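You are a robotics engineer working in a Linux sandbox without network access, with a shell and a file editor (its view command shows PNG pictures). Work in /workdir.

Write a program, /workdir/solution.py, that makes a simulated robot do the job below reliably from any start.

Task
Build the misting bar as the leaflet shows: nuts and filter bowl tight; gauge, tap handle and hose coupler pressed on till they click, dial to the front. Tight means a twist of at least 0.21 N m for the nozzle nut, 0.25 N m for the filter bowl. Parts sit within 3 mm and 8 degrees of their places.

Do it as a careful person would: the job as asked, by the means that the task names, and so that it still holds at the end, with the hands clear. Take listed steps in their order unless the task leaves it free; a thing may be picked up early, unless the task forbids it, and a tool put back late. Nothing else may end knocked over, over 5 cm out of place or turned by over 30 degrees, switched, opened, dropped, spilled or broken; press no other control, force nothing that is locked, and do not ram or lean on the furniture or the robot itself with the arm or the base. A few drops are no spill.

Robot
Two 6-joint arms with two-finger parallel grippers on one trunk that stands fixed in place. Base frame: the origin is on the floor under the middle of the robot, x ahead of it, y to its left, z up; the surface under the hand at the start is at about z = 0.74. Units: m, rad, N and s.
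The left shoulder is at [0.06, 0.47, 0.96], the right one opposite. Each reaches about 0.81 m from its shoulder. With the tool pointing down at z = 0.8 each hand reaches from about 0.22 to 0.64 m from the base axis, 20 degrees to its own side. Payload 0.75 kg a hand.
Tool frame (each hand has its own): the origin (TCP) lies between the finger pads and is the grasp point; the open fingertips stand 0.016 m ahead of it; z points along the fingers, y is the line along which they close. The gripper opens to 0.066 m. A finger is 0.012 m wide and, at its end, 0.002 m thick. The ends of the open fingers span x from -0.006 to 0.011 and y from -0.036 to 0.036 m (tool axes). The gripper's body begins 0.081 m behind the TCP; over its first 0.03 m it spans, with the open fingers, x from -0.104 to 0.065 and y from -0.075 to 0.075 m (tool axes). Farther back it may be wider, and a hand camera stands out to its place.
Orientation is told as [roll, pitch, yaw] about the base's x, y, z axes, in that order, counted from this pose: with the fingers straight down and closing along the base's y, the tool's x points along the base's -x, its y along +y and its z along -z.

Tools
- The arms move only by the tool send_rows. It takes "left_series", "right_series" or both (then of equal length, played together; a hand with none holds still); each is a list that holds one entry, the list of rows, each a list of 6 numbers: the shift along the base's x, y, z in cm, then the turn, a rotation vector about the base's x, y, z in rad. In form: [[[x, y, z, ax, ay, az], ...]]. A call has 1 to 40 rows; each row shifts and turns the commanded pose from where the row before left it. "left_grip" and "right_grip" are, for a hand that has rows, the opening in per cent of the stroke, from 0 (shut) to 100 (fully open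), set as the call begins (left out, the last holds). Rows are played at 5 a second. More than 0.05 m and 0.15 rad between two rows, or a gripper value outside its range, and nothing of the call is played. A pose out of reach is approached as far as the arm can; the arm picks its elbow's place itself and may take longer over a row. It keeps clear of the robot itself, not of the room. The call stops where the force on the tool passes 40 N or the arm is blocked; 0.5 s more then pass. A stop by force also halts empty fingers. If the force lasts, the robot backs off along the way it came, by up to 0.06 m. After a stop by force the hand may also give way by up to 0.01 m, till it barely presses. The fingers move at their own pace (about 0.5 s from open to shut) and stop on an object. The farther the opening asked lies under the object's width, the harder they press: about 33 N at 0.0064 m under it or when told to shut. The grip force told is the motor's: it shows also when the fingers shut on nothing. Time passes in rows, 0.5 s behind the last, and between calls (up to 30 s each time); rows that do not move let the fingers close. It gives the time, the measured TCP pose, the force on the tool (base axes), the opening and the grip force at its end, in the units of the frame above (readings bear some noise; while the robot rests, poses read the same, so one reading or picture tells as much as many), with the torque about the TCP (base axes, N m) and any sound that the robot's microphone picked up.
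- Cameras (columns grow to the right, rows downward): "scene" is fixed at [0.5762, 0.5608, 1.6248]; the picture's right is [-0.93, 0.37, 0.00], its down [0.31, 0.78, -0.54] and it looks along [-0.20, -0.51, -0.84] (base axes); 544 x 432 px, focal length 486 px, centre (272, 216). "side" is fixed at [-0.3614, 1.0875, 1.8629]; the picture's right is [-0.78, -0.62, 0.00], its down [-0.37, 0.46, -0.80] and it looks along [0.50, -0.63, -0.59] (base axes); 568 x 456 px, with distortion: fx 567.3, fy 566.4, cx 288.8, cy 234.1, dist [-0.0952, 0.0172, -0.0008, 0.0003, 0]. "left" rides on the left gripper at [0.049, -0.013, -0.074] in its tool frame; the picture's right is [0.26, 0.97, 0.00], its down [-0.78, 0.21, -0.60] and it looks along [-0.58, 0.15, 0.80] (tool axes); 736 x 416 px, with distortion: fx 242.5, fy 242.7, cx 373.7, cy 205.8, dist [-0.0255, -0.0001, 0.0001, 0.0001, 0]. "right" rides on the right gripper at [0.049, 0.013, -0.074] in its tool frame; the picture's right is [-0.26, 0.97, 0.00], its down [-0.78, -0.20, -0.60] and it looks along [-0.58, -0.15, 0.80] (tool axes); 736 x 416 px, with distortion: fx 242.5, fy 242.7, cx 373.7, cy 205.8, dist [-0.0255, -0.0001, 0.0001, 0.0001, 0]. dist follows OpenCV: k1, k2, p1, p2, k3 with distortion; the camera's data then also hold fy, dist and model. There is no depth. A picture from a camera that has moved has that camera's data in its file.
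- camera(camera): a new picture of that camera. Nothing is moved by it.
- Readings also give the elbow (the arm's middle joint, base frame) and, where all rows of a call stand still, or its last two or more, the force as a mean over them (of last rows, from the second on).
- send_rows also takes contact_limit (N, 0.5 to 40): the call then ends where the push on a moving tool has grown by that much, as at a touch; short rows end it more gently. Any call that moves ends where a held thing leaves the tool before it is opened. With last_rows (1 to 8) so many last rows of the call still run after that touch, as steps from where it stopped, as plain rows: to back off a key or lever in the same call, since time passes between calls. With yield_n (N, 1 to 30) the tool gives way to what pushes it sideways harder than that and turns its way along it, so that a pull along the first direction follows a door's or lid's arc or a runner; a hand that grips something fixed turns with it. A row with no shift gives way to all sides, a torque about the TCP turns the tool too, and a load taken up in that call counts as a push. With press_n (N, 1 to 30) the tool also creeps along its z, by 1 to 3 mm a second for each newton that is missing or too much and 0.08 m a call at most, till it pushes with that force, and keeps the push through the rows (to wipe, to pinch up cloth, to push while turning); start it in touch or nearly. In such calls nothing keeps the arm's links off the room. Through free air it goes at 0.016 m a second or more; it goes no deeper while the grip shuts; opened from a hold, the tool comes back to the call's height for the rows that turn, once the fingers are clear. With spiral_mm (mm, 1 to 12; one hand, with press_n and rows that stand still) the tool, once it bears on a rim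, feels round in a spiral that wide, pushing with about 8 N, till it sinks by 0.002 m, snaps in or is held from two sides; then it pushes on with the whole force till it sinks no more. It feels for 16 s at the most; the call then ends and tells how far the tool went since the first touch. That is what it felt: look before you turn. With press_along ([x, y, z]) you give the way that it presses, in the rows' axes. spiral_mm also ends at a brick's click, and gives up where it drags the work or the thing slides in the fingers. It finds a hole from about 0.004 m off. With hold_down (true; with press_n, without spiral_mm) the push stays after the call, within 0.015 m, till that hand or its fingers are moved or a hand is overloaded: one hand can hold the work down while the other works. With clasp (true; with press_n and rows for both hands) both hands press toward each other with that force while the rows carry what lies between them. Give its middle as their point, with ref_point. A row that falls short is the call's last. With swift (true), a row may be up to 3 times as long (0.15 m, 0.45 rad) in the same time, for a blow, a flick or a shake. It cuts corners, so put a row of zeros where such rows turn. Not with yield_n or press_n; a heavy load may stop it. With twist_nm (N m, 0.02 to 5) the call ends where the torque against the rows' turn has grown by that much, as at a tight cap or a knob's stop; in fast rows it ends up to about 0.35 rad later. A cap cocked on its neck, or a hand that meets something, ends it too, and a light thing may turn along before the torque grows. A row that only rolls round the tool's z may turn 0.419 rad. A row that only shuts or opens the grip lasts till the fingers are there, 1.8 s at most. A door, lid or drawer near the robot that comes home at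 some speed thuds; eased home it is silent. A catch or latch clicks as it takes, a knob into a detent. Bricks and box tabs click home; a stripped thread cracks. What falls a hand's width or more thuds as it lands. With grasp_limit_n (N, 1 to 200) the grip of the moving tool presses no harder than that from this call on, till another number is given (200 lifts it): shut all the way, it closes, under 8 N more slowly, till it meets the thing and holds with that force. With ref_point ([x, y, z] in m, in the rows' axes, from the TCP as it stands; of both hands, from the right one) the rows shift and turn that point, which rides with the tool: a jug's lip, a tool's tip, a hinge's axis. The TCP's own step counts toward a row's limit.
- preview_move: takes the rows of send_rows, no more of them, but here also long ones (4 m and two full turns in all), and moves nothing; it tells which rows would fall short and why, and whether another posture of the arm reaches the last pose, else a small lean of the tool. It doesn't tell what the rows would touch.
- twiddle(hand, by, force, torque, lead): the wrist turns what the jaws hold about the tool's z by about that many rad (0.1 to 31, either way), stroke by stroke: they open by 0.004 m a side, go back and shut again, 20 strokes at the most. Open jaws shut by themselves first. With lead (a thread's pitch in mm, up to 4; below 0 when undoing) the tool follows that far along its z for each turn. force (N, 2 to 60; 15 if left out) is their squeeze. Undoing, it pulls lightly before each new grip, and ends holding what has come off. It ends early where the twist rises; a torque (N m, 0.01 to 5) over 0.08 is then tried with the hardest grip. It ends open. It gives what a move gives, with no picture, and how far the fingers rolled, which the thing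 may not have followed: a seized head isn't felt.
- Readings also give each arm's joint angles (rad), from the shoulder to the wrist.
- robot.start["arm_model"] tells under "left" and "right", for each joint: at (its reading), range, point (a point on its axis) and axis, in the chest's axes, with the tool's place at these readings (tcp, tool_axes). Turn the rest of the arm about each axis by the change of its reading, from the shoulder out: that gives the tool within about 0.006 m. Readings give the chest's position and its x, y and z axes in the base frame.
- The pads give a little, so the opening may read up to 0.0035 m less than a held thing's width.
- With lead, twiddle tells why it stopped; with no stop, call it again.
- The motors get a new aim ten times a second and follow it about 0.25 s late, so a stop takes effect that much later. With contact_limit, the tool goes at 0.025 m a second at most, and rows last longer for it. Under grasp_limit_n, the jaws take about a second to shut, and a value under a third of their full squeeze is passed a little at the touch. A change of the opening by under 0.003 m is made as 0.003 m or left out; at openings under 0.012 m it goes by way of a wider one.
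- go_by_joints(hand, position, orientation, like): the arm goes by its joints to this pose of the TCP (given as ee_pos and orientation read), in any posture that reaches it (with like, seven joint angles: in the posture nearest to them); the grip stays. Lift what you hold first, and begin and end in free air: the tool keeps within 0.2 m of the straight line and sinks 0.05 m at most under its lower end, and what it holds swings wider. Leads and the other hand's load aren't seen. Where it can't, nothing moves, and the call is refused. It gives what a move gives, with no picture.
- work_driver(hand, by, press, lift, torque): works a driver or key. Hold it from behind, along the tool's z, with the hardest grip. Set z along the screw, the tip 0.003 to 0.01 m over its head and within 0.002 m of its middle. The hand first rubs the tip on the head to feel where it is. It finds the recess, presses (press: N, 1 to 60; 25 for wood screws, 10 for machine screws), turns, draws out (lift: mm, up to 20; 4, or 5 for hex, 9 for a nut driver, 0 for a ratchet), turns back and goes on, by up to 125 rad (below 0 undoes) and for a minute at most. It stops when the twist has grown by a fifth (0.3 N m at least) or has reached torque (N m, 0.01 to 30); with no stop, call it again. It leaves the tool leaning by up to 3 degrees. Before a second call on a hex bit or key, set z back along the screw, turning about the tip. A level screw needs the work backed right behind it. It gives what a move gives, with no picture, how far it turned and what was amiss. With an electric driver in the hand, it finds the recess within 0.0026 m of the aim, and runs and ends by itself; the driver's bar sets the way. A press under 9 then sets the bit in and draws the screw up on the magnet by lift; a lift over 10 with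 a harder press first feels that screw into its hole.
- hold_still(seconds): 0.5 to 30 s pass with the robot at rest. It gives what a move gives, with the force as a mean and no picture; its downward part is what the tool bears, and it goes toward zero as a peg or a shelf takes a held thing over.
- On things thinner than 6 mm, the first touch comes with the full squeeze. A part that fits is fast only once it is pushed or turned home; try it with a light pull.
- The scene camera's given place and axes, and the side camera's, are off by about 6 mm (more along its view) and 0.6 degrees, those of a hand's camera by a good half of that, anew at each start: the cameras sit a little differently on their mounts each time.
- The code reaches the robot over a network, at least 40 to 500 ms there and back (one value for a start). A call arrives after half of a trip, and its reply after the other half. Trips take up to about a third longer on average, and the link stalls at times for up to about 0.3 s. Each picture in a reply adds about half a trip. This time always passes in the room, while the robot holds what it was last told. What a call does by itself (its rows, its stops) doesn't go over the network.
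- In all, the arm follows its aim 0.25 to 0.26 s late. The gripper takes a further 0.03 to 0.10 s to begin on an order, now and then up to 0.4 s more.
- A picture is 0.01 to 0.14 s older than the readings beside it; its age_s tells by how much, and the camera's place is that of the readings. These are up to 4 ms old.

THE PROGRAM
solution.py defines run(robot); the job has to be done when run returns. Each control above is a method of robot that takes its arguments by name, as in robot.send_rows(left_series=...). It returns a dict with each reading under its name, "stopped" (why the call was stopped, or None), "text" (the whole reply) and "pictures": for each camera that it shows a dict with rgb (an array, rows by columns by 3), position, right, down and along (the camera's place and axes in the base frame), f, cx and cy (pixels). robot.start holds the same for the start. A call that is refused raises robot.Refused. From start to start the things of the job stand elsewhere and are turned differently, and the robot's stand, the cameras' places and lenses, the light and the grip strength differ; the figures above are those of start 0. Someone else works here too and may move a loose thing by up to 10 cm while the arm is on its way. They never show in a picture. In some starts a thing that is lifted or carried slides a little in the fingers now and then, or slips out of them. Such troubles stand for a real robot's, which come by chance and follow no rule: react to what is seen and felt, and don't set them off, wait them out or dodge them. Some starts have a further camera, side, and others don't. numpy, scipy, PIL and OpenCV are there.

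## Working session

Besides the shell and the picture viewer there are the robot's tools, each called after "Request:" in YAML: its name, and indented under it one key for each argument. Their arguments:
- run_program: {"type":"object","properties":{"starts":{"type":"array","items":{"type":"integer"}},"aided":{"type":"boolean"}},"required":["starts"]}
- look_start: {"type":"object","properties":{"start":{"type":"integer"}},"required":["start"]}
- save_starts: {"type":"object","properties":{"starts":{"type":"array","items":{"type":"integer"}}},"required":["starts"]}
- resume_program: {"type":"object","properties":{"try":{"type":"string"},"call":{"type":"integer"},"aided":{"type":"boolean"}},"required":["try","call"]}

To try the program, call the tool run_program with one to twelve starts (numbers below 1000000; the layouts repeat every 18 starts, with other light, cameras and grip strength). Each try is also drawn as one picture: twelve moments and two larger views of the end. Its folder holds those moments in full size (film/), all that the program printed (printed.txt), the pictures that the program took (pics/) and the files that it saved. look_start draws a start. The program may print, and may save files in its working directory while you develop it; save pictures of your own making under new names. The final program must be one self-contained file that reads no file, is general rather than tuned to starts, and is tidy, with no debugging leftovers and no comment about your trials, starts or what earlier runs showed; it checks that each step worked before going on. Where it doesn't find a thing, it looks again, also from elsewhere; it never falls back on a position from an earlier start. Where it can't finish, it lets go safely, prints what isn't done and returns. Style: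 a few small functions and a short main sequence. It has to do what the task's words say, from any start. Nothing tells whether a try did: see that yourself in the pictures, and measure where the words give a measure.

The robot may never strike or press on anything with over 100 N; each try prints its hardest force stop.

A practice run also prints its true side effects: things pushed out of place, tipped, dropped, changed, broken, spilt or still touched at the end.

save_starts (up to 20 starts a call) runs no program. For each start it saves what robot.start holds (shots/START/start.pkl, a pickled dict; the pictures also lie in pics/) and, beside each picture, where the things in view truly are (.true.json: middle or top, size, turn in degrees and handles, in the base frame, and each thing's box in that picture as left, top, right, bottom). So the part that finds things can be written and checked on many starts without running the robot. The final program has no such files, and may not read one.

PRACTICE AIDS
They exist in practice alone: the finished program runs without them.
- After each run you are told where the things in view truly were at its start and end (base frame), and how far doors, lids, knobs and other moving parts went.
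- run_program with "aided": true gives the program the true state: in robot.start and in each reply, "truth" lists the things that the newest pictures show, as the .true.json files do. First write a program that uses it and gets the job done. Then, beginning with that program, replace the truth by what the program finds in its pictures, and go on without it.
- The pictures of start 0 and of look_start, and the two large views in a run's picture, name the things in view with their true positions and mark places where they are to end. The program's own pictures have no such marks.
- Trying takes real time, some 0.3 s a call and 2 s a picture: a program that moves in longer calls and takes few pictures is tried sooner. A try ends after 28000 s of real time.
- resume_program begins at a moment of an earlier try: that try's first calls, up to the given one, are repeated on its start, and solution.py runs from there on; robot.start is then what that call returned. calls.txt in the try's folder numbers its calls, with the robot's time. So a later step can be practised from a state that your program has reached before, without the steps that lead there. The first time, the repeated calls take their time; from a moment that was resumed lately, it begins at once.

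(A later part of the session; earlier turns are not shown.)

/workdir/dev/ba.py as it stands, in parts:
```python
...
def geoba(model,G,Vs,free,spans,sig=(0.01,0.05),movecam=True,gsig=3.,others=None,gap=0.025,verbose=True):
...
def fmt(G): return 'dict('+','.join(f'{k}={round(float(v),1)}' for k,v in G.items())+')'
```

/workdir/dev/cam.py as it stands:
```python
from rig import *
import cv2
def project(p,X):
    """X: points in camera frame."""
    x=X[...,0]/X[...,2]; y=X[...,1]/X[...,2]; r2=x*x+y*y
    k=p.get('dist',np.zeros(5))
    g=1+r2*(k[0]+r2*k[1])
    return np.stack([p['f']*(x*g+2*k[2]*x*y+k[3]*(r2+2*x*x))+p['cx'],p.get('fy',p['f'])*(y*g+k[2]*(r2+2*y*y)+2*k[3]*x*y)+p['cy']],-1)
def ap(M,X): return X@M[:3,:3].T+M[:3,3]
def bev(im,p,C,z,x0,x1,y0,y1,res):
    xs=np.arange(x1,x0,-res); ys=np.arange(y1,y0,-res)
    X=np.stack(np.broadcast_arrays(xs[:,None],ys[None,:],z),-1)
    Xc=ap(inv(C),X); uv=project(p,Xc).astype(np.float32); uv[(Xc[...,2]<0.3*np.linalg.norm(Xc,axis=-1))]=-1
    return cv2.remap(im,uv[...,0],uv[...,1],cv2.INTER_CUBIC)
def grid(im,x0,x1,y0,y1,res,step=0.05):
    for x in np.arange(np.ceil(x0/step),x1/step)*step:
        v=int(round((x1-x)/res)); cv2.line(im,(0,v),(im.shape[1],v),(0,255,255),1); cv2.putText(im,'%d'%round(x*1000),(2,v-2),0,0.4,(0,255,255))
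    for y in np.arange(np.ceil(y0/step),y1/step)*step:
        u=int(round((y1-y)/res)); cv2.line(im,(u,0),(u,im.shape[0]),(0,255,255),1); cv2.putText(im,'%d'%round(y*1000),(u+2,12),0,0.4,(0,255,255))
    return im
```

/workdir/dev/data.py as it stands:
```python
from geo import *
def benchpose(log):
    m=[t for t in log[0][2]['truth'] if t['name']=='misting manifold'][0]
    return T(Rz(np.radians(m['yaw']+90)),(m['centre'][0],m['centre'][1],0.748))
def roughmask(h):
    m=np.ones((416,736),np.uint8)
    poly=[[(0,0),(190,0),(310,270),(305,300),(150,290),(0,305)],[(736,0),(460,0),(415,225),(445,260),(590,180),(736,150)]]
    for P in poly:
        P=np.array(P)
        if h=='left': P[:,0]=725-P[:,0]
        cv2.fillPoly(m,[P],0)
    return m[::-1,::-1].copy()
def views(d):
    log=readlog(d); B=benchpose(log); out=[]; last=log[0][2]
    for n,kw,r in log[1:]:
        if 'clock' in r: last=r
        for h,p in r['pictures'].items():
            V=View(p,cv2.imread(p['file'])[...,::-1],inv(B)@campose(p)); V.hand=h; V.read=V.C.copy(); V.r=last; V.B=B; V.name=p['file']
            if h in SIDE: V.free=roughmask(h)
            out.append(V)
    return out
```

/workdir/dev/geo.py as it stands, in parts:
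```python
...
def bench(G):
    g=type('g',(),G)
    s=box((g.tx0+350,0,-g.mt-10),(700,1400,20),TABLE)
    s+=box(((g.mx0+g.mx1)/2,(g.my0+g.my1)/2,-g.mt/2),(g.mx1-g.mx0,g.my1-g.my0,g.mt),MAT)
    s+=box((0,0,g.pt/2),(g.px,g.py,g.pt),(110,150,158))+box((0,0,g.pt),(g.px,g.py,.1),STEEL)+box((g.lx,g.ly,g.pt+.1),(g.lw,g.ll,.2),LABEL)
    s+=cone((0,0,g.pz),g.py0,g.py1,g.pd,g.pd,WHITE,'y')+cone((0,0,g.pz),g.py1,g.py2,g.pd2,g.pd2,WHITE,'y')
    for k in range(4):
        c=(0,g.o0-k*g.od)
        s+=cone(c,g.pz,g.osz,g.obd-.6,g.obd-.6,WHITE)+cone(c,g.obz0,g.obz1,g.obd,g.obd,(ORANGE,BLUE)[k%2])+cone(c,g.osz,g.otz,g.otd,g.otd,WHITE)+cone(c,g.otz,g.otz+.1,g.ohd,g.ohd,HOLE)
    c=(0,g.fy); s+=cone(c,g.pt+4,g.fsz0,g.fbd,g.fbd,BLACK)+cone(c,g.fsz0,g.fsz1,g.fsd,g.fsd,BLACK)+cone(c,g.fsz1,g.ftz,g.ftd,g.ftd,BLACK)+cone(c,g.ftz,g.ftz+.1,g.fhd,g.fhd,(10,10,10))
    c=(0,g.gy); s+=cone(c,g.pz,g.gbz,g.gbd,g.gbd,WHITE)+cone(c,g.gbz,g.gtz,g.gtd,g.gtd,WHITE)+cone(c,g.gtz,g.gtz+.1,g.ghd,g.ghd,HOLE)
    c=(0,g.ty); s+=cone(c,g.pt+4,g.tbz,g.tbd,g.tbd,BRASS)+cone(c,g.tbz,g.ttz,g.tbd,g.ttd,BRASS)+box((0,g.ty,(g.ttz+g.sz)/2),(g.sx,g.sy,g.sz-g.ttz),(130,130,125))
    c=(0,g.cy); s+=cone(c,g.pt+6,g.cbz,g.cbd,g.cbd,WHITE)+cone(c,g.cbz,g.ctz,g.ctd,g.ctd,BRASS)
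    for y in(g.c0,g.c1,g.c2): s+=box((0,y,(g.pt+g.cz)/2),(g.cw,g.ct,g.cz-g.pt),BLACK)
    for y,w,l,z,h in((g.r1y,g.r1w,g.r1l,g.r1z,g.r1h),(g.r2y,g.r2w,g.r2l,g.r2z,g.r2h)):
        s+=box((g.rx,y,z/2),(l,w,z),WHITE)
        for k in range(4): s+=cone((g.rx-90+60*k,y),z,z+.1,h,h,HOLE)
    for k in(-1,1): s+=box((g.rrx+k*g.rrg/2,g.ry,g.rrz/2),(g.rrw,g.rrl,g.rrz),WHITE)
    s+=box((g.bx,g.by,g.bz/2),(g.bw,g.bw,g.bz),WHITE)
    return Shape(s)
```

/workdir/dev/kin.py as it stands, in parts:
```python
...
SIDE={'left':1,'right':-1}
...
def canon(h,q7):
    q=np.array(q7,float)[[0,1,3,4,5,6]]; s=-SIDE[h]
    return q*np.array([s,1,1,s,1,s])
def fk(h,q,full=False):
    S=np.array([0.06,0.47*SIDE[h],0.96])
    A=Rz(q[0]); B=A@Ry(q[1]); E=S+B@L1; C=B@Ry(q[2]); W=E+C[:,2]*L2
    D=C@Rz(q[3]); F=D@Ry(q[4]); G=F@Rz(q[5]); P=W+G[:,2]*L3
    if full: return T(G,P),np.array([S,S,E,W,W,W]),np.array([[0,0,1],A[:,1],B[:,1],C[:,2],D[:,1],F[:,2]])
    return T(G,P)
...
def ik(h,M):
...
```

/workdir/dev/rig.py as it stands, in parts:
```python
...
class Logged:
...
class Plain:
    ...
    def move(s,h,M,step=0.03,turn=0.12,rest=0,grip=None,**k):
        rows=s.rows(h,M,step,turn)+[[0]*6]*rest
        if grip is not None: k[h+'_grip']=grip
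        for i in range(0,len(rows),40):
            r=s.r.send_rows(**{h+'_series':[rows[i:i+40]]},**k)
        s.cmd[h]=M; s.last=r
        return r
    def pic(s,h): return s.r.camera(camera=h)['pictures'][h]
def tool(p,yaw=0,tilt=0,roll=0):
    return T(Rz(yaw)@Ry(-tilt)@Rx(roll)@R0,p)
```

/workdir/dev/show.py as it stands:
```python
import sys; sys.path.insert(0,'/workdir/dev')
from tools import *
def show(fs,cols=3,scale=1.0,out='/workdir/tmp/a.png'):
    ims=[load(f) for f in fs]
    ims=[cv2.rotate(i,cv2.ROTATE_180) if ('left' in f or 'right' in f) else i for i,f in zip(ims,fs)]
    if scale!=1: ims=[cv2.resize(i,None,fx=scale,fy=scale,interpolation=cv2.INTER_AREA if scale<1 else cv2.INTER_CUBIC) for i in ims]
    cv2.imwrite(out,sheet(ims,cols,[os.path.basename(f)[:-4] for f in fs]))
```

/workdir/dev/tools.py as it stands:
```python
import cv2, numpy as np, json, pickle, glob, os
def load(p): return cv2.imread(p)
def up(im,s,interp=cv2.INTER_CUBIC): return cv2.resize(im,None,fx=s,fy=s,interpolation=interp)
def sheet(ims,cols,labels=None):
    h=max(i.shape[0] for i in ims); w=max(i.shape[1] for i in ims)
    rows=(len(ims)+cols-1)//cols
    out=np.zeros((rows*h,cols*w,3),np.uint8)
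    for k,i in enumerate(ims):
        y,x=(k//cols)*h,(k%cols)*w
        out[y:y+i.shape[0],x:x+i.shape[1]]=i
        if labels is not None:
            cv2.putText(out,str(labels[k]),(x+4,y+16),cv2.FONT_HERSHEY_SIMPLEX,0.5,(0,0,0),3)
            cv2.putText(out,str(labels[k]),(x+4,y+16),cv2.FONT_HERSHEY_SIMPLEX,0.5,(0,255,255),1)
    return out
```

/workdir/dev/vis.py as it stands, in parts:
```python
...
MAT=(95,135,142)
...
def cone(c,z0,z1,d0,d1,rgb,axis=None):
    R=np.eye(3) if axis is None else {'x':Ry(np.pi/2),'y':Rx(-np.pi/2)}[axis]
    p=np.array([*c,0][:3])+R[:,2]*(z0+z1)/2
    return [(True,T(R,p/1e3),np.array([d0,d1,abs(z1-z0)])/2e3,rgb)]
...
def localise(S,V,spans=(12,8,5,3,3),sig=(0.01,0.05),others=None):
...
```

View /workdir/tmp/a.png

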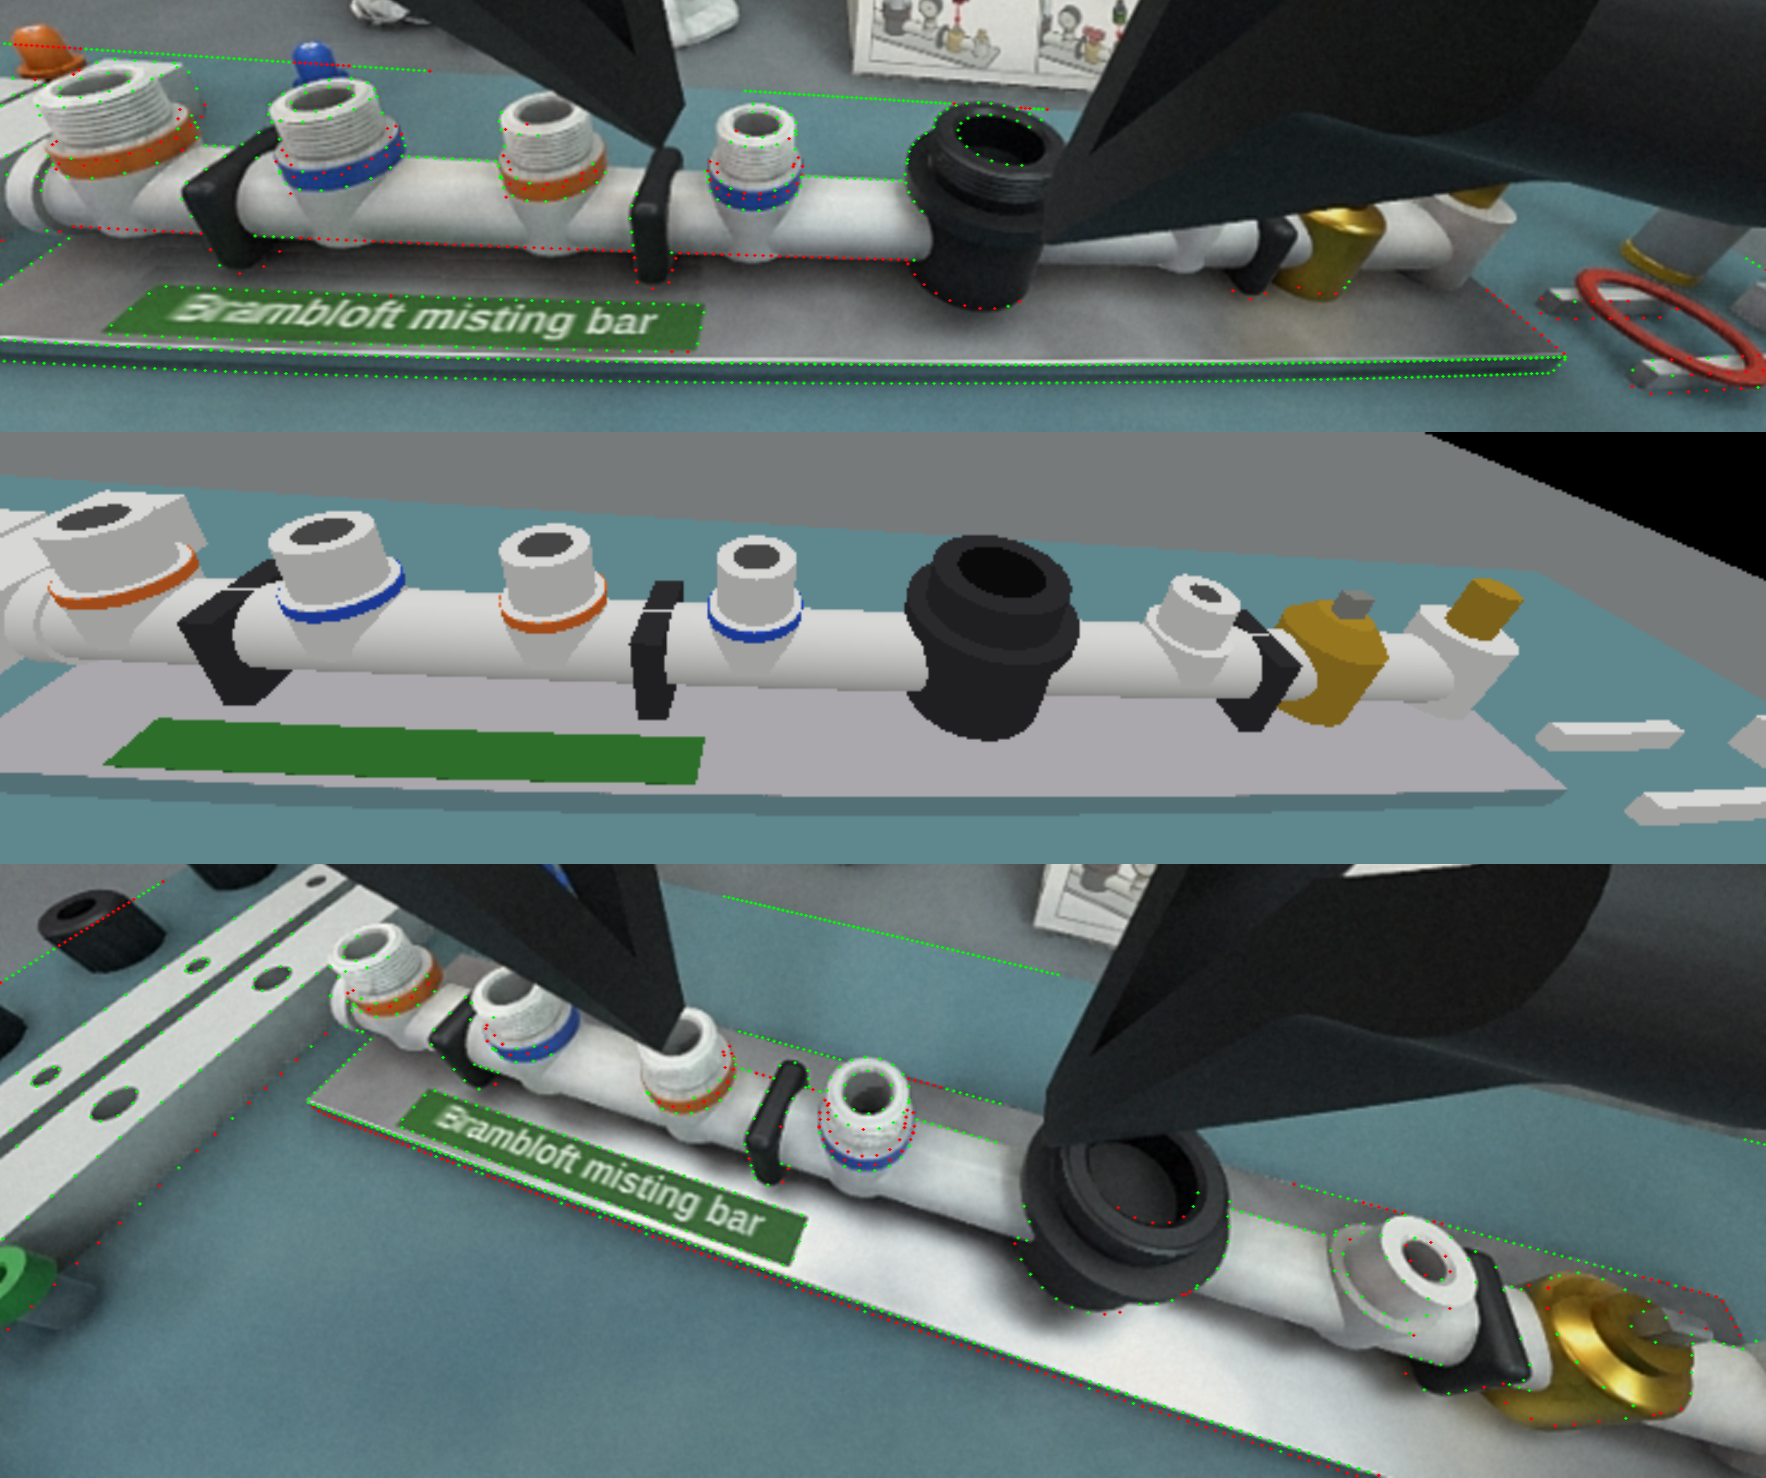

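```bash
cd /workdir; python3 - <<'E'
s=open('dev/geo.py').read()
s=s.replace("(g.my0+g.my1)/2,-g.mt/2),(g.mx1-g.mx0,g.my1-g.my0,g.mt),MAT)","(g.my0+g.my1)/2,(g.mz-g.mt)/2),(g.mx1-g.mx0,g.my1-g.my0,g.mt+g.mz),MAT)")
s=s.replace("cone(c,g.pz,g.osz,g.obd-.6,g.obd-.6,WHITE)","cone(c,g.pz,g.obz1+.2,g.obd-.6,g.obd-.6,WHITE)+cone(c,g.obz1+.2,g.osz,g.obd-.6,g.otd,WHITE)")
open('dev/geo.py','w').write(s)
E
cat > tmp/t3.py <<'E'
import sys; sys.path.insert(0,'/workdir/dev')
from ba import *
G,Cs=pickle.load(open('tmp/ba2.pkl','rb'))
All=views('runs/003_start4')+views('runs/003_start7')
for V in All: V.C=T(p=(0,0,-0.0009))@Cs[V.name]
for k in 'pt pz obz0 obz1 otz osz fsz0 fsz1 ftz gbz gtz tbz ttz sz cbz ctz cz r1z r2z rrz bz'.split(): G[k]-=0.9
G.update(obz0=37,obz1=42.5,osz=45,pd=24,pz=25,mz=-0.9,rrz=9,r1z=22,r2z=10)
free=[k for k in G if k not in('r1y','r2y','rx','ry','rrx','tx0','py0','osz','r1z','r2z')]
G2=geoba(bench,G,All,free,[4]*12+[3]*12,verbose=False)
print(fmt(G2))
S=bench(G2)
for V in All: V.E=localise(S,V,(4,3,3))
pickle.dump((G2,{V.name:V.C for V in All}),open('tmp/ba3.pkl','wb'))
pickle.dump([dict(name=V.name,hand=V.hand,C=V.C,read=V.read,B=V.B,r=V.r,H=V.E['H'],good=V.E['good'].mean(),n=len(V.E['good'])) for V in All],open('tmp/kd.pkl','wb'))
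E
python3 tmp/t3.py
cat > tmp/t4.py <<'E'
import sys; sys.path.insert(0,'/workdir/dev')
from vis import *
D=pickle.load(open('tmp/kd.pkl','rb'))
def mount(h):
    s=-SIDE[h]; 
    X=[inv(fk(h,canon(h,d['r'][h+'_joint angles'])))@d['B']@d['read'] for d in D if d['hand']==h]
    return T(Rot.from_matrix([x[:3,:3] for x in X]).mean().as_matrix(),np.mean([x[:3,3] for x in X],0))
for h in SIDE: print(h,mount(h)[:3,3],lg(mount(h)[:3,:3]))
for run in('start4','start7'):
  for h in SIDE:
    X=mount(h); W=[d for d in D if run in d['name'] and d['hand']==h and d['good']>0.6 and d['n']>300]
    print(run,h,len(W))
    for d in W[::4]:
        Pr=d['B']@d['read']@inv(X); Pt=d['B']@d['C']@inv(X)
        q=ik(h,Pr); qt=ik(h,Pt)
        print('  ',(Pt-Pr)[:3,3].round(4)*1000,np.degrees(lg(Pt[:3,:3]@Pr[:3,:3].T)).round(1),'q',q.round(2),'dq',np.degrees(qt-q).round(1) if qt is not None else None)
E
python3 tmp/t4.py
```

```text
dict(mx0=-219.8,mx1=120.2,my0=-440.1,my1=439.7,mt=7.1,tx0=-260.0,pt=8.1,px=79.1,py=478.7,lx=-28.6,ly=124.9,lw=15.7,ll=149.6,pz=25.8,pd=25.0,py0=-215.0,py1=228.0,o0=211.8,od=58.0,obd=27.4,obz0=39.1,obz1=46.1,otd=22.4,otz=59.4,ohd=13.4,osz=45.0,fy=-35.0,fbd=46.6,fsd=53.6,fsz0=40.8,fsz1=46.6,ftd=41.6,ftz=59.2,fhd=26.6,gy=-104.9,gbd=27.1,gbz=39.8,gtd=21.0,gtz=54.6,ghd=9.8,ty=-160.9,tbd=31.9,tbz=40.4,ttd=17.2,ttz=48.7,sx=4.8,sy=8.9,sz=57.1,cy=-214.8,cbd=29.1,cbz=44.8,ctd=14.2,ctz=62.4,c0=182.7,c1=66.7,c2=-132.9,cw=29.8,ct=8.6,cz=38.2,r1y=285.0,r1w=30.3,r1l=220.7,r1z=22.0,r1h=13.0,r2y=342.0,r2w=26.4,r2l=220.8,r2z=10.0,r2h=8.4,rx=-35.0,ry=-300.0,rrx=-30.0,rrg=31.9,rrw=6.0,rrl=64.0,rrz=9.5,bx=-29.9,by=-385.2,bw=30.1,bz=16.2,py2=236.5,pd2=27.5,mz=-0.1)
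left [ 0.0487 -0.0127 -0.074 ] [-0.5445 -0.4191  1.263 ]
right [ 0.0485  0.0133 -0.0748] [-0.4489 -0.5835  1.7597]
start4 left 29
   [-1.4 -2.6  0.1] [-1.3  0.   1.8] q [-0.35 -0.06  2.11 -0.01  1.16  0.06] dq [ 0.3 -0.4  0.4 -1.4 -0.5 -0.9]
   [ 0.9 -0.5 -1.2] [-0.8  0.1  2. ] q [-0.81  0.35  1.81  0.62  1.07 -1.88] dq [ 0.3  0.5 -0.7 -0.9  0.4 -1.2]
   [-1.1 -1.   1.1] [-1.7  0.4  1.8] q [-0.32  0.21  1.94 -0.33  0.86  1.12] dq [ 0.5 -0.4  0.7 -2.2 -0.4  0.1]
   [-0.2 -2.9  0.2] [-0.9  0.3  1.8] q [-0.67  0.41  1.59  0.03  1.12 -0.75] dq [ 0.   0.1 -0.2 -0.9 -0.2 -1.4]
   [ 0.7 -1.3 -0.7] [-0.7  0.4  1.8] q [-0.9   0.59  1.37  0.29  1.19 -1.57] dq [ 0.3  0.4 -0.8 -0.9  0.4 -1.2]
   [-2.1 -2.   0.9] [-1.3  0.5  1.6] q [-0.77  0.46  1.42 -0.02  1.16  0.08] dq [ 0.1 -0.4  0.6 -1.2 -0.7 -1.1]
   [ 0.6 -1.1 -0.3] [-0.7  0.6  1.4] q [-1.06  0.96  0.63  0.28  1.55 -1.5 ] dq [ 0.3  0.7 -1.5 -0.9  0.7 -0.9]
   [-2.1 -0.4  2.1] [-1.3  1.1  1.5] q [-0.85  0.92  0.79 -0.23  1.15  0.66] dq [ 0.2 -1.   1.8 -1.5 -1.3 -0.8]
start4 right 30
   [2.8 1.  2.5] [-0.9 -1.   4.7] q [ 0.15 -0.02  2.17 -0.07  1.07 -0.95] dq [ 1.  -0.5  0.1 -1.5 -0.7 -2.8]
   [ 0.  -1.4  3.9] [-1.9 -1.2  4.5] q [ 0.42  0.41  1.61 -0.12  1.13  1.58] dq [ 0.8 -0.9  0.8 -2.5 -0.6 -2.6]
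   [-0.1 -1.   3.2] [-1.7 -1.3  4.5] q [ 0.6   0.38  1.66 -0.13  1.12  1.75] dq [ 0.9 -0.7  0.6 -2.4 -0.3 -2.6]
   [-0.6  3.4  5.8] [-1.8 -0.3  4.2] q [ 1.02  0.57  1.47 -0.56  1.34  2.08] dq [ 1.  -0.4  0.2 -1.9  0.1 -3. ]
   [-1.5  3.1  6.2] [-1.8 -0.2  3.9] q [ 1.13  0.83  1.04 -0.59  1.6   2.09] dq [ 0.9 -0.5  0.3 -1.8 -0.  -3.1]
   [-1.3  4.4  6. ] [-1.8 -1.   4.6] q [ 1.13  0.63  1.47 -0.66  1.12  1.83] dq [ 0.9 -0.6  0.5 -2.  -0.4 -3. ]
   [0.2 4.2 3.5] [-0.7 -2.6  4.2] q [ 0.82  0.57  1.43  0.04  0.92 -0.06] dq [ 0.9 -0.4  0.1 -1.9 -0.9 -2.7]
   [0.7 3.8 3.3] [-0.6 -2.5  3.9] q [ 0.94  0.7   1.05 -0.05  1.26  0.39] dq [ 0.8 -0.3  0.  -2.  -0.9 -2.7]
start7 left 31
   [-1.5  4.6 -5.1] [ 1.4  3.  -2.5] q [-0.11  0.14  2.13 -0.02  0.51  0.02] dq [ 0.6  1.5 -1.8  0.1  3.4  3.2]
   [-0.9  4.7 -2.6] [ 1.3  3.  -2.9] q [-0.21 -0.08  2.23 -0.08  0.78  0.25] dq [ 0.8  1.7 -1.9  0.2  3.6  3.4]
   [-3.1  5.3  1.7] [ 1.   3.3 -3. ] q [-0.35  0.44  1.41 -0.05  1.34 -0.7 ] dq [ 0.5  1.5 -2.6  0.1  4.7  3.2]
   [-0.2  7.9  1.5] [ 1.2  3.3 -2.8] q [-0.45  0.54  1.43 -0.01  1.25  0.01] dq [ 0.9  1.6 -2.8  0.   4.7  3.6]
   [-1.7  7.5 -0. ] [ 2.2  3.2 -2.4] q [-0.62  0.57  1.41  0.1   1.12 -1.12] dq [ 0.6  1.3 -2.4 -0.3  4.7  3.6]
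   [-2.2  5.8  1. ] [ 2.   3.3 -2.6] q [-0.68  0.76  1.03  0.04  1.37 -1.79] dq [ 0.5  2.  -3.7 -0.5  5.5  3.4]
   [ 1.8 11.5 -0.3] [ 3.5  2.7 -1.3] q [-0.97  0.79  1.07  0.41  1.27 -1.51] dq [ 0.9  1.  -1.9 -0.7  4.1  4.3]
   [ 5.8 12.7 -4.3] [ 4.   1.4 -1.2] q [-0.96  0.66  1.31  0.36  0.81 -0.8 ] dq [ 1.1  0.9 -1.7 -0.9  3.9  4.4]
start7 right 31
   [ 0.2 -3.  -4.4] [-2.8  0.7 -3.2] q [-0.01  0.34  1.79  0.43  1.03 -1.65] dq [ 0.9 -0.1  0.3 -3.1 -1.5  5.6]
   [-1.2  4.1  0.6] [-1.7 -3.2 -3.4] q [ 0.58  0.2   1.83 -0.02  1.12  1.65] dq [ 2.3 -0.7  1.  -3.7 -1.6  7.4]
   [-2.3  5.4  2.2] [-0.  -3.6 -3.1] q [ 0.58  0.52  1.49 -0.21  0.99  1.  ] dq [ 1.7 -1.1  2.1 -3.8 -2.6  7.3]
   [-3.   7.3  2.6] [ 0.  -4.8 -3.4] q [ 0.79  0.69  1.16 -0.28  1.34  1.72] dq [ 2.  -0.9  1.8 -3.6 -2.2  7.4]
   [-4.   6.8  3. ] [ 0.4 -4.5 -4. ] q [ 0.85  0.75  0.98 -0.25  1.41  1.57] dq [ 2.  -1.2  2.2 -3.5 -2.4  7.4]
   [-1.9  5.6  1.9] [ 0.9 -2.  -3.4] q [ 0.77  0.47  1.53 -0.04  0.82  0.14] dq [ 1.4 -0.6  1.1 -3.3 -2.2  6.7]
   [-1.   3.6  0.8] [-0.3 -2.3 -4.7] q [ 0.78  0.91  0.79  0.07  1.28 -0.31] dq [ 1.3 -1.2  2.3 -3.  -2.8  6.4]
   [-5.7  8.   5.2] [ 3.  -3.4 -3.3] q [ 1.05  0.93  0.8  -0.41  1.18  1.1 ] dq [ 1.7 -1.3  2.7 -3.8 -2.8  7.7]
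```

```bash
cd /workdir; cat > tmp/t4.py <<'E'
import sys; sys.path.insert(0,'/workdir/dev')
from vis import *
from scipy.optimize import least_squares
D=pickle.load(open('tmp/kd.pkl','rb'))
XM={'left':T(rv([-0.5445,-0.4191,1.263]),[0.0487,-0.0127,-0.074]),'right':T(rv([-0.4489,-0.5835,1.7597]),[0.0485,0.0133,-0.0748])}
def tw(x): return T(rv(x[3:]),x[:3])
def grav(h,q):
    M,P,A=fk(h,q,True)
    coms=[((P[1]+P[2])/2,0.8,2),((P[2]+P[3])/2,0.75,4),(P[3]+0.09*M[:3,2],0.9,6)]
    t=np.zeros(6)
    for c,m,n in coms: t[:n]+=np.einsum('ij,ij->i',A[:n],np.cross(c-P[:n],[0,0,-9.81*m]))
    return t
def model(h,q,x,use):
    dq=x[:6]+x[18:24]*grav(h,q)
    return tw(x[12:18])@fk(h,q+dq)@tw(x[6:12])
for use in(['q','tool'],['q','tool','base'],['q','tool','flex'],['q','tool','base','flex']):
 print(use)
 for run in('start4','start7'):
  for h in SIDE:
    X=XM[h]; W=[d for d in D if run in d['name'] and d['hand']==h and d['good']>0.62 and d['n']>350]
    Q=[ik(h,d['B']@d['read']@inv(X)) for d in W]; Pt=[d['B']@d['C']@inv(X) for d in W]
    sig=np.r_[[0.1]*6,[0.01]*3,[0.01]*3,[0.01*('base' in use)]*3,[0.02*('base' in use)]*3,[0.02*('flex' in use)]*6]+1e-9
    def res(u):
        x=u*sig; r=[]
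        for q,P in zip(Q,Pt):
            M=model(h,q,x,use); r.append(np.r_[(M-P)[:3,3]/0.0005,lg(M[:3,:3]@P[:3,:3].T)/0.003])
        return np.r_[np.concatenate(r),u]
    s=least_squares(res,np.zeros(24),loss='soft_l1'); x=s.x*sig; r=s.fun[:-24].reshape(-1,6)
    print('  ',run,h,len(W),'rms mm',(r[:,:3].std(0)*0.5).round(2),'deg',np.degrees(r[:,3:].std(0)*0.003).round(2))
    print('      dq',np.degrees(x[:6]).round(1),'tool',(x[6:9]*1000).round(1),np.degrees(x[9:12]).round(1),'base',(x[12:15]*1000).round(1),np.degrees(x[15:18]).round(1),'flex',np.degrees(x[18:]).round(2))
E
python3 tmp/t4.py
```

```text
['q', 'tool']
   start4 left 29 rms mm [0.25 0.4  0.27] deg [0.05 0.06 0.06]
      dq [ 0.4 -0.1 -0.2 -1.3  0.3 -0.8] tool [ 0.4 -2.2  1.5] [ 0.  -0.4 -0. ] base [0. 0. 0.] [-0. -0. -0.] flex [-0. -0. -0.  0.  0.  0.]
   start4 right 29 rms mm [0.34 0.7  0.5 ] deg [0.09 0.13 0.07]
      dq [ 0.9 -0.3  0.5 -1.7 -0.9 -2.8] tool [-2.8 -1.4 -2.2] [ 0.2 -0.5 -0. ] base [-0. -0.  0.] [-0. -0. -0.] flex [0. 0. 0. 0. 0. 0.]
   start7 left 30 rms mm [0.67 1.43 1.25] deg [0.28 0.13 0.14]
      dq [ 0.8  1.2 -2.2 -0.4  4.   3.8] tool [1.3 1.4 0.4] [-0.2  0.3  0. ] base [ 0. -0.  0.] [ 0.  0. -0.] flex [ 0. -0.  0.  0.  0.  0.]
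   start7 right 28 rms mm [0.55 0.96 0.52] deg [0.1  0.1  0.09]
      dq [ 1.7 -0.4  0.3 -3.2 -1.4  6.7] tool [ 2.4 -2.9  1.8] [-0.  -0.3  0. ] base [0. 0. 0.] [ 0. -0.  0.] flex [-0.  0.  0.  0.  0.  0.]
['q', 'tool', 'base']
   start4 left 29 rms mm [0.22 0.25 0.18] deg [0.04 0.04 0.05]
      dq [ 0.4  0.2 -0.4 -1.1  0.3 -0.8] tool [ 0.3 -2.4  1.7] [-0.1 -0.4 -0. ] base [-0.9 -3.5  2.8] [-0.2  0.   0.1] flex [-0.  0.  0.  0.  0.  0.]
   start4 right 29 rms mm [0.24 0.22 0.21] deg [0.04 0.08 0.07]
      dq [ 1.1 -0.3 -0.1 -1.7 -0.7 -3.1] tool [-3.1 -1.2 -1.6] [ 0.2 -0.5 -0. ] base [-4.6 -3.6 -0.9] [-0.3  0.3 -0.5] flex [-0.  0. -0. -0.  0.  0.]
   start7 left 30 rms mm [0.27 0.29 0.32] deg [0.06 0.05 0.08]
      dq [-0.  -0.5 -0.6 -0.2  3.8  3. ] tool [2.5 2.5 0.4] [-0.2  0.1  0. ] base [-1.   4.7 -2.4] [0.3 0.7 0.2] flex [0. 0. 0. 0. 0. 0.]
   start7 right 28 rms mm [0.34 0.23 0.26] deg [0.06 0.07 0.08]
      dq [ 1.8 -0.3 -0.5 -3.4 -1.2  6.1] tool [ 1.8 -2.9  0.7] [-0.1 -0.3  0. ] base [-8.7  0.2 -0.7] [-0.2  0.5 -0.8] flex [ 0.  0.  0. -0.  0.  0.]
['q', 'tool', 'flex']
   start4 left 29 rms mm [0.25 0.39 0.27] deg [0.05 0.06 0.06]
      dq [ 0.4 -0.1 -0.4 -1.3  0.3 -0.8] tool [ 0.3 -2.3  1.5] [ 0.  -0.4 -0. ] base [-0. -0. -0.] [-0. -0.  0.] flex [-0.   -0.01  0.07  0.05  0.11  0.  ]
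   start4 right 29 rms mm [0.27 0.64 0.28] deg [0.11 0.11 0.08]
      dq [ 0.9 -0.7  0.5 -1.8 -0.8 -2.7] tool [-2.8 -1.2 -1.7] [ 0.2 -0.5 -0. ] base [0. 0. 0.] [-0. -0. -0.] flex [-0.    0.04  0.01  0.49 -0.31  0.  ]
   start7 left 30 rms mm [0.47 1.22 0.5 ] deg [0.34 0.22 0.1 ]
      dq [ 0.8  2.4 -2.3 -0.4  4.   3.7] tool [ 1.6  2.  -0.8] [-0.2  0.3  0. ] base [-0. -0.  0.] [-0.  0. -0.] flex [ 0.   -0.12 -0.02 -1.03  0.2   0.  ]
   start7 right 28 rms mm [0.55 0.86 0.39] deg [0.12 0.09 0.09]
      dq [ 1.7 -0.7  0.3 -3.3 -1.3  6.7] tool [ 2.2 -2.7  1.8] [-0.1 -0.3  0. ] base [ 0. -0.  0.] [-0.  0. -0.] flex [ 0.    0.03  0.03  0.54 -0.53  0.  ]
['q', 'tool', 'base', 'flex']
   start4 left 29 rms mm [0.2  0.24 0.19] deg [0.04 0.03 0.05]
      dq [ 0.4  0.2 -0.3 -1.1  0.3 -0.8] tool [ 0.3 -2.3  2. ] [-0.1 -0.4 -0. ] base [-1.  -3.7  3.2] [-0.3  0.   0.1] flex [ 0.    0.01 -0.06  0.04  0.27  0.  ]
   start4 right 29 rms mm [0.22 0.19 0.21] deg [0.05 0.07 0.07]
      dq [ 1.   0.1 -0.6 -1.7 -0.8 -3.1] tool [-3.1 -1.2 -1.2] [ 0.2 -0.6 -0. ] base [-4.7 -4.3  0. ] [-0.3  0.3 -0.5] flex [ 0.   -0.04  0.12  0.04  0.16  0.  ]
   start7 left 30 rms mm [0.27 0.27 0.3 ] deg [0.05 0.05 0.07]
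      dq [ 0.1 -0.1 -1.  -0.2  3.7  3. ] tool [2.4 2.5 0.7] [-0.2  0.   0. ] base [-0.7  5.  -1.4] [0.3 0.6 0.1] flex [-0.   -0.03  0.11  0.1  -0.05  0.  ]
   start7 right 28 rms mm [0.33 0.22 0.25] deg [0.07 0.07 0.07]
      dq [ 1.8 -0.1 -0.8 -3.4 -1.3  6.1] tool [ 1.8 -2.9  1.1] [-0.2 -0.4  0. ] base [-8.6  0.4  0.3] [-0.2  0.5 -0.8] flex [-0.   -0.02  0.1   0.15  0.22  0.  ]
```

```bash
cd /workdir; cat > solution.py <<'E'
import sys; sys.path.insert(0,'/workdir/dev')
from rig import *
def run(robot):
    robot=Logged(robot); A=Plain(robot)
    out=[]
    A.move('right',tool([0.3,-0.5,1.0]))
    h='left'
    for M0 in (tool([0.45,0.2,0.88],-0.5,0.2),tool([0.35,0.35,0.86],0.3,0.0)):
        A.move(h,M0); q0=ik(h,M0); q=q0.copy()
        for j in range(6):
            for d in [0.05]+[-0.01]*10+[0.01]*5:
                q[j]+=d; r=A.move(h,fk(h,q))
                out.append((j,q.copy(),canon(h,r[h+'_joint angles']),r[h+'_contact_force'],r[h+'_ft_torque']))
        r=robot.hold_still(seconds=10)
        out.append((-1,q.copy(),canon(h,r[h+'_joint angles']),r[h+'_contact_force'],r[h+'_ft_torque']))
    pickle.dump(out,open('fr.pkl','wb'))
    for h in SIDE:
        A.move(h,tool([0.40,0.1*SIDE[h],1.0]))
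        A.move(h,tool([0.50,-0.16+0.05*SIDE[h],0.93],-0.25*SIDE[h]*0-0.2*(h=='left'),0.9) if h=='right' else tool([0.46,-0.02,0.93],-0.6,0.9))
        for g in (100,80,60,40,20,0,100):
            r=A.move(h,A.cmd[h],rest=2,grip=g); A.pic(h)
        A.move(h,tool([0.35,0.3*SIDE[h],1.0]))
    for yaw,g in((0,100),(0.8,100),(1.57,100),(1.57,40),(2.3,40),(-0.8,40),(-1.57,40)):
        A.move('left',tool([0.30,0.12,1.0],yaw-0.8),grip=g)
        A.move('right',tool([0.27,0.0,0.99],1.2,0.9))
        A.pic('right')
E
```

```text
(no output)
```

Request:
run_program:
  starts: [4]
  aided: true

```text
start 4: the program ran to its end; ended at 270 s after 252 calls; force stops 0; side effects: none; picture: runs/004_start4/film.png
truly, at the start (base frame, m): misting manifold middle [0.445, -0.03, 0.78], turned -90.0 degrees; tip strainer middle [0.31, 0.409, 0.762], turned 147.0 degrees; misting nozzle middle [0.269, 0.406, 0.76], turned 122.0 degrees; tip strainer middle [0.296, 0.283, 0.762], turned -10.0 degrees; misting nozzle middle [0.276, 0.359, 0.76], turned 93.0 degrees; tip strainer middle [0.296, 0.33, 0.762], turned -10.0 degrees; misting nozzle middle [0.535, 0.313, 0.76], turned -36.0 degrees; tip strainer middle [0.329, 0.223, 0.762], turned 79.0 degrees; misting nozzle middle [0.536, 0.203, 0.76], turned -18.0 degrees; sealing ring middle [0.415, -0.33, 0.759], turned -90.0 degrees; filter screen middle [0.454, -0.396, 0.775], turned -80.0 degrees; nozzle nut middle [0.273, 0.212, 0.761], turned 58.0 degrees; nozzle nut middle [0.38, 0.372, 0.761], turned -90.0 degrees; nozzle nut middle [0.44, 0.372, 0.761], turned -90.0 degrees; nozzle nut middle [0.5, 0.372, 0.761], turned -90.0 degrees; filter bowl middle [0.318, -0.261, 0.776], turned -177.0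 degrees
truly, at the end (base frame, m): misting manifold middle [0.445, -0.03, 0.78], turned -90.0 degrees; tip strainer middle [0.31, 0.409, 0.762], turned 147.0 degrees; misting nozzle middle [0.269, 0.406, 0.76], turned 122.0 degrees; tip strainer middle [0.296, 0.283, 0.762], turned -10.0 degrees; misting nozzle middle [0.276, 0.359, 0.76], turned 93.0 degrees; tip strainer middle [0.296, 0.33, 0.762], turned -10.0 degrees; misting nozzle middle [0.535, 0.313, 0.76], turned -36.0 degrees; tip strainer middle [0.329, 0.223, 0.762], turned 79.0 degrees; misting nozzle middle [0.536, 0.203, 0.76], turned -18.0 degrees; sealing ring middle [0.415, -0.33, 0.759], turned -90.0 degrees; filter screen middle [0.454, -0.396, 0.775], turned -80.0 degrees; nozzle nut middle [0.273, 0.212, 0.761], turned 58.0 degrees; nozzle nut middle [0.38, 0.372, 0.761], turned -90.0 degrees; nozzle nut middle [0.44, 0.372, 0.761], turned -90.0 degrees; nozzle nut middle [0.5, 0.372, 0.761], turned -90.0 degrees; filter bowl middle [0.318, -0.261, 0.776], turned -177.0 degrees
```

```bash
cd /workdir; python3 -c "
import sys; sys.path.insert(0,'dev')
from rig import *
o=pickle.load(open('runs/004_start4/fr.pkl','rb'))
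k=0
for rep in range(2):
    for j in range(6):
        seg=o[k:k+16]; k+=16
        print(j,'q=%.2f'%seg[0][1][j],' '.join('%3d'%round((s[2]-s[1])[j]*1000) for s in seg),'| all end',((seg[-1][2]-seg[-1][1])*1000).round(), 'F',seg[0][3],seg[10][3])
    print('hold',((o[k][2]-o[k][1])*1000).round(),o[k][3],o[k][4]); k+=1
from show import *
fs=sorted(glob.glob('runs/004_start4/pics/*t.png'))[2:]
show(fs[7:13]+fs[14:20],3,0.8)
"
```

```text
0 q=-0.57   6   4   7  10   8   9   9   7  10   7   7   2   1   3   4   6 | all end [  6.  -1.   9. -17.  -7.  21.] F [-2.5, 2.7, -0.3] [-0.2, 0.1, 1.2]
1 q=0.44  -7   5  15  25  26  20  20  16  21  22  22  12   2  -7  -3  -6 | all end [  8.  -6.  11. -17. -10.  21.] F [-1.1, -0.4, 0.8] [1.9, -0.6, -2.7]
2 q=1.71   4  14  17  11  14  14  15  11  13  17  19   9   2  10   7   2 | all end [  6.  -1.   2. -17.  -7.  19.] F [0.0, 0.2, 1.1] [-1.9, 1.2, -1.3]
3 q=0.08 -20 -13 -10  -9  -8  -6 -16 -11  -6  -5  -5 -19 -15 -18 -17 -13 | all end [  4.  -1.   7. -13.  -2.  11.] F [-1.8, 1.4, 0.7] [0.7, -0.1, 0.1]
4 q=0.94 -13  -1   5  -6  -3   0   3  -4   0   5  -2  -7 -12  -4 -13  -7 | all end [  4.   1.   9. -12.  -7.   9.] F [1.3, -0.6, 0.1] [-0.5, -0.3, -0.1]
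5 q=-0.08   6  16  26  13  13  23  15  13  11  19  12   7   9   6   7   7 | all end [  4.   1.   9. -12.  -7.   7.] F [0.3, -0.4, 0.3] [-0.3, 0.7, 0.0]
hold [  4.   1.  11. -12.  -9.   9.] [-0.7, -0.3, 1.0] [0.04, 0.02, -0.01]
0 q=-0.34  -5   3   1   4   3  -1   1   2   0   1   0  -8  -4  -7  -5 -11 | all end [-11.  -2.   9.   3.  -2.  -8.] F [1.8, -1.2, -1.0] [1.1, 0.3, -1.4]
1 q=0.13 -19  -9   1   6   0   0   5   2   5   8   4  -6 -16 -17 -18 -19 | all end [ -1. -19.  11.  -0.  -8.  -3.] F [-0.8, -0.3, 1.7] [2.0, -1.1, -1.2]
2 q=2.24   8  18  18  19  20  18  17  15  13  19  19   7   4   8   5   6 | all end [ -1. -11.   6.  -0.  -6.  -6.] F [0.2, -0.1, 0.7] [-2.0, 0.8, 0.4]
3 q=0.05  -3   5   5   8   6  10  10  10   9   7   6  -2   2  -6   0  -2 | all end [ -2. -11.  11.  -2.  -6.  -1.] F [-0.6, 0.6, 0.2] [0.9, -0.7, 0.1]
4 q=0.92 -10   3  -3   2  -2  -4   4  -5  -5   1   1  -9  -9  -7  -6 -15 | all end [ -4.  -9.  11.  -2. -15.  -6.] F [0.1, -0.3, -0.5] [-2.0, 0.8, 0.5]
5 q=-0.64  -7  -8   1  -5  -2   8   6   2  -2   2   2  -5  -1  -5  -1  -6 | all end [-1. -9.  9. -2. -2. -6.] F [1.1, -0.8, -0.5] [-0.2, 0.2, -0.3]
hold [-1. -9.  9. -2. -1. -6.] [0.2, -0.7, 0.0] [0.0, -0.02, 0.04]
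```

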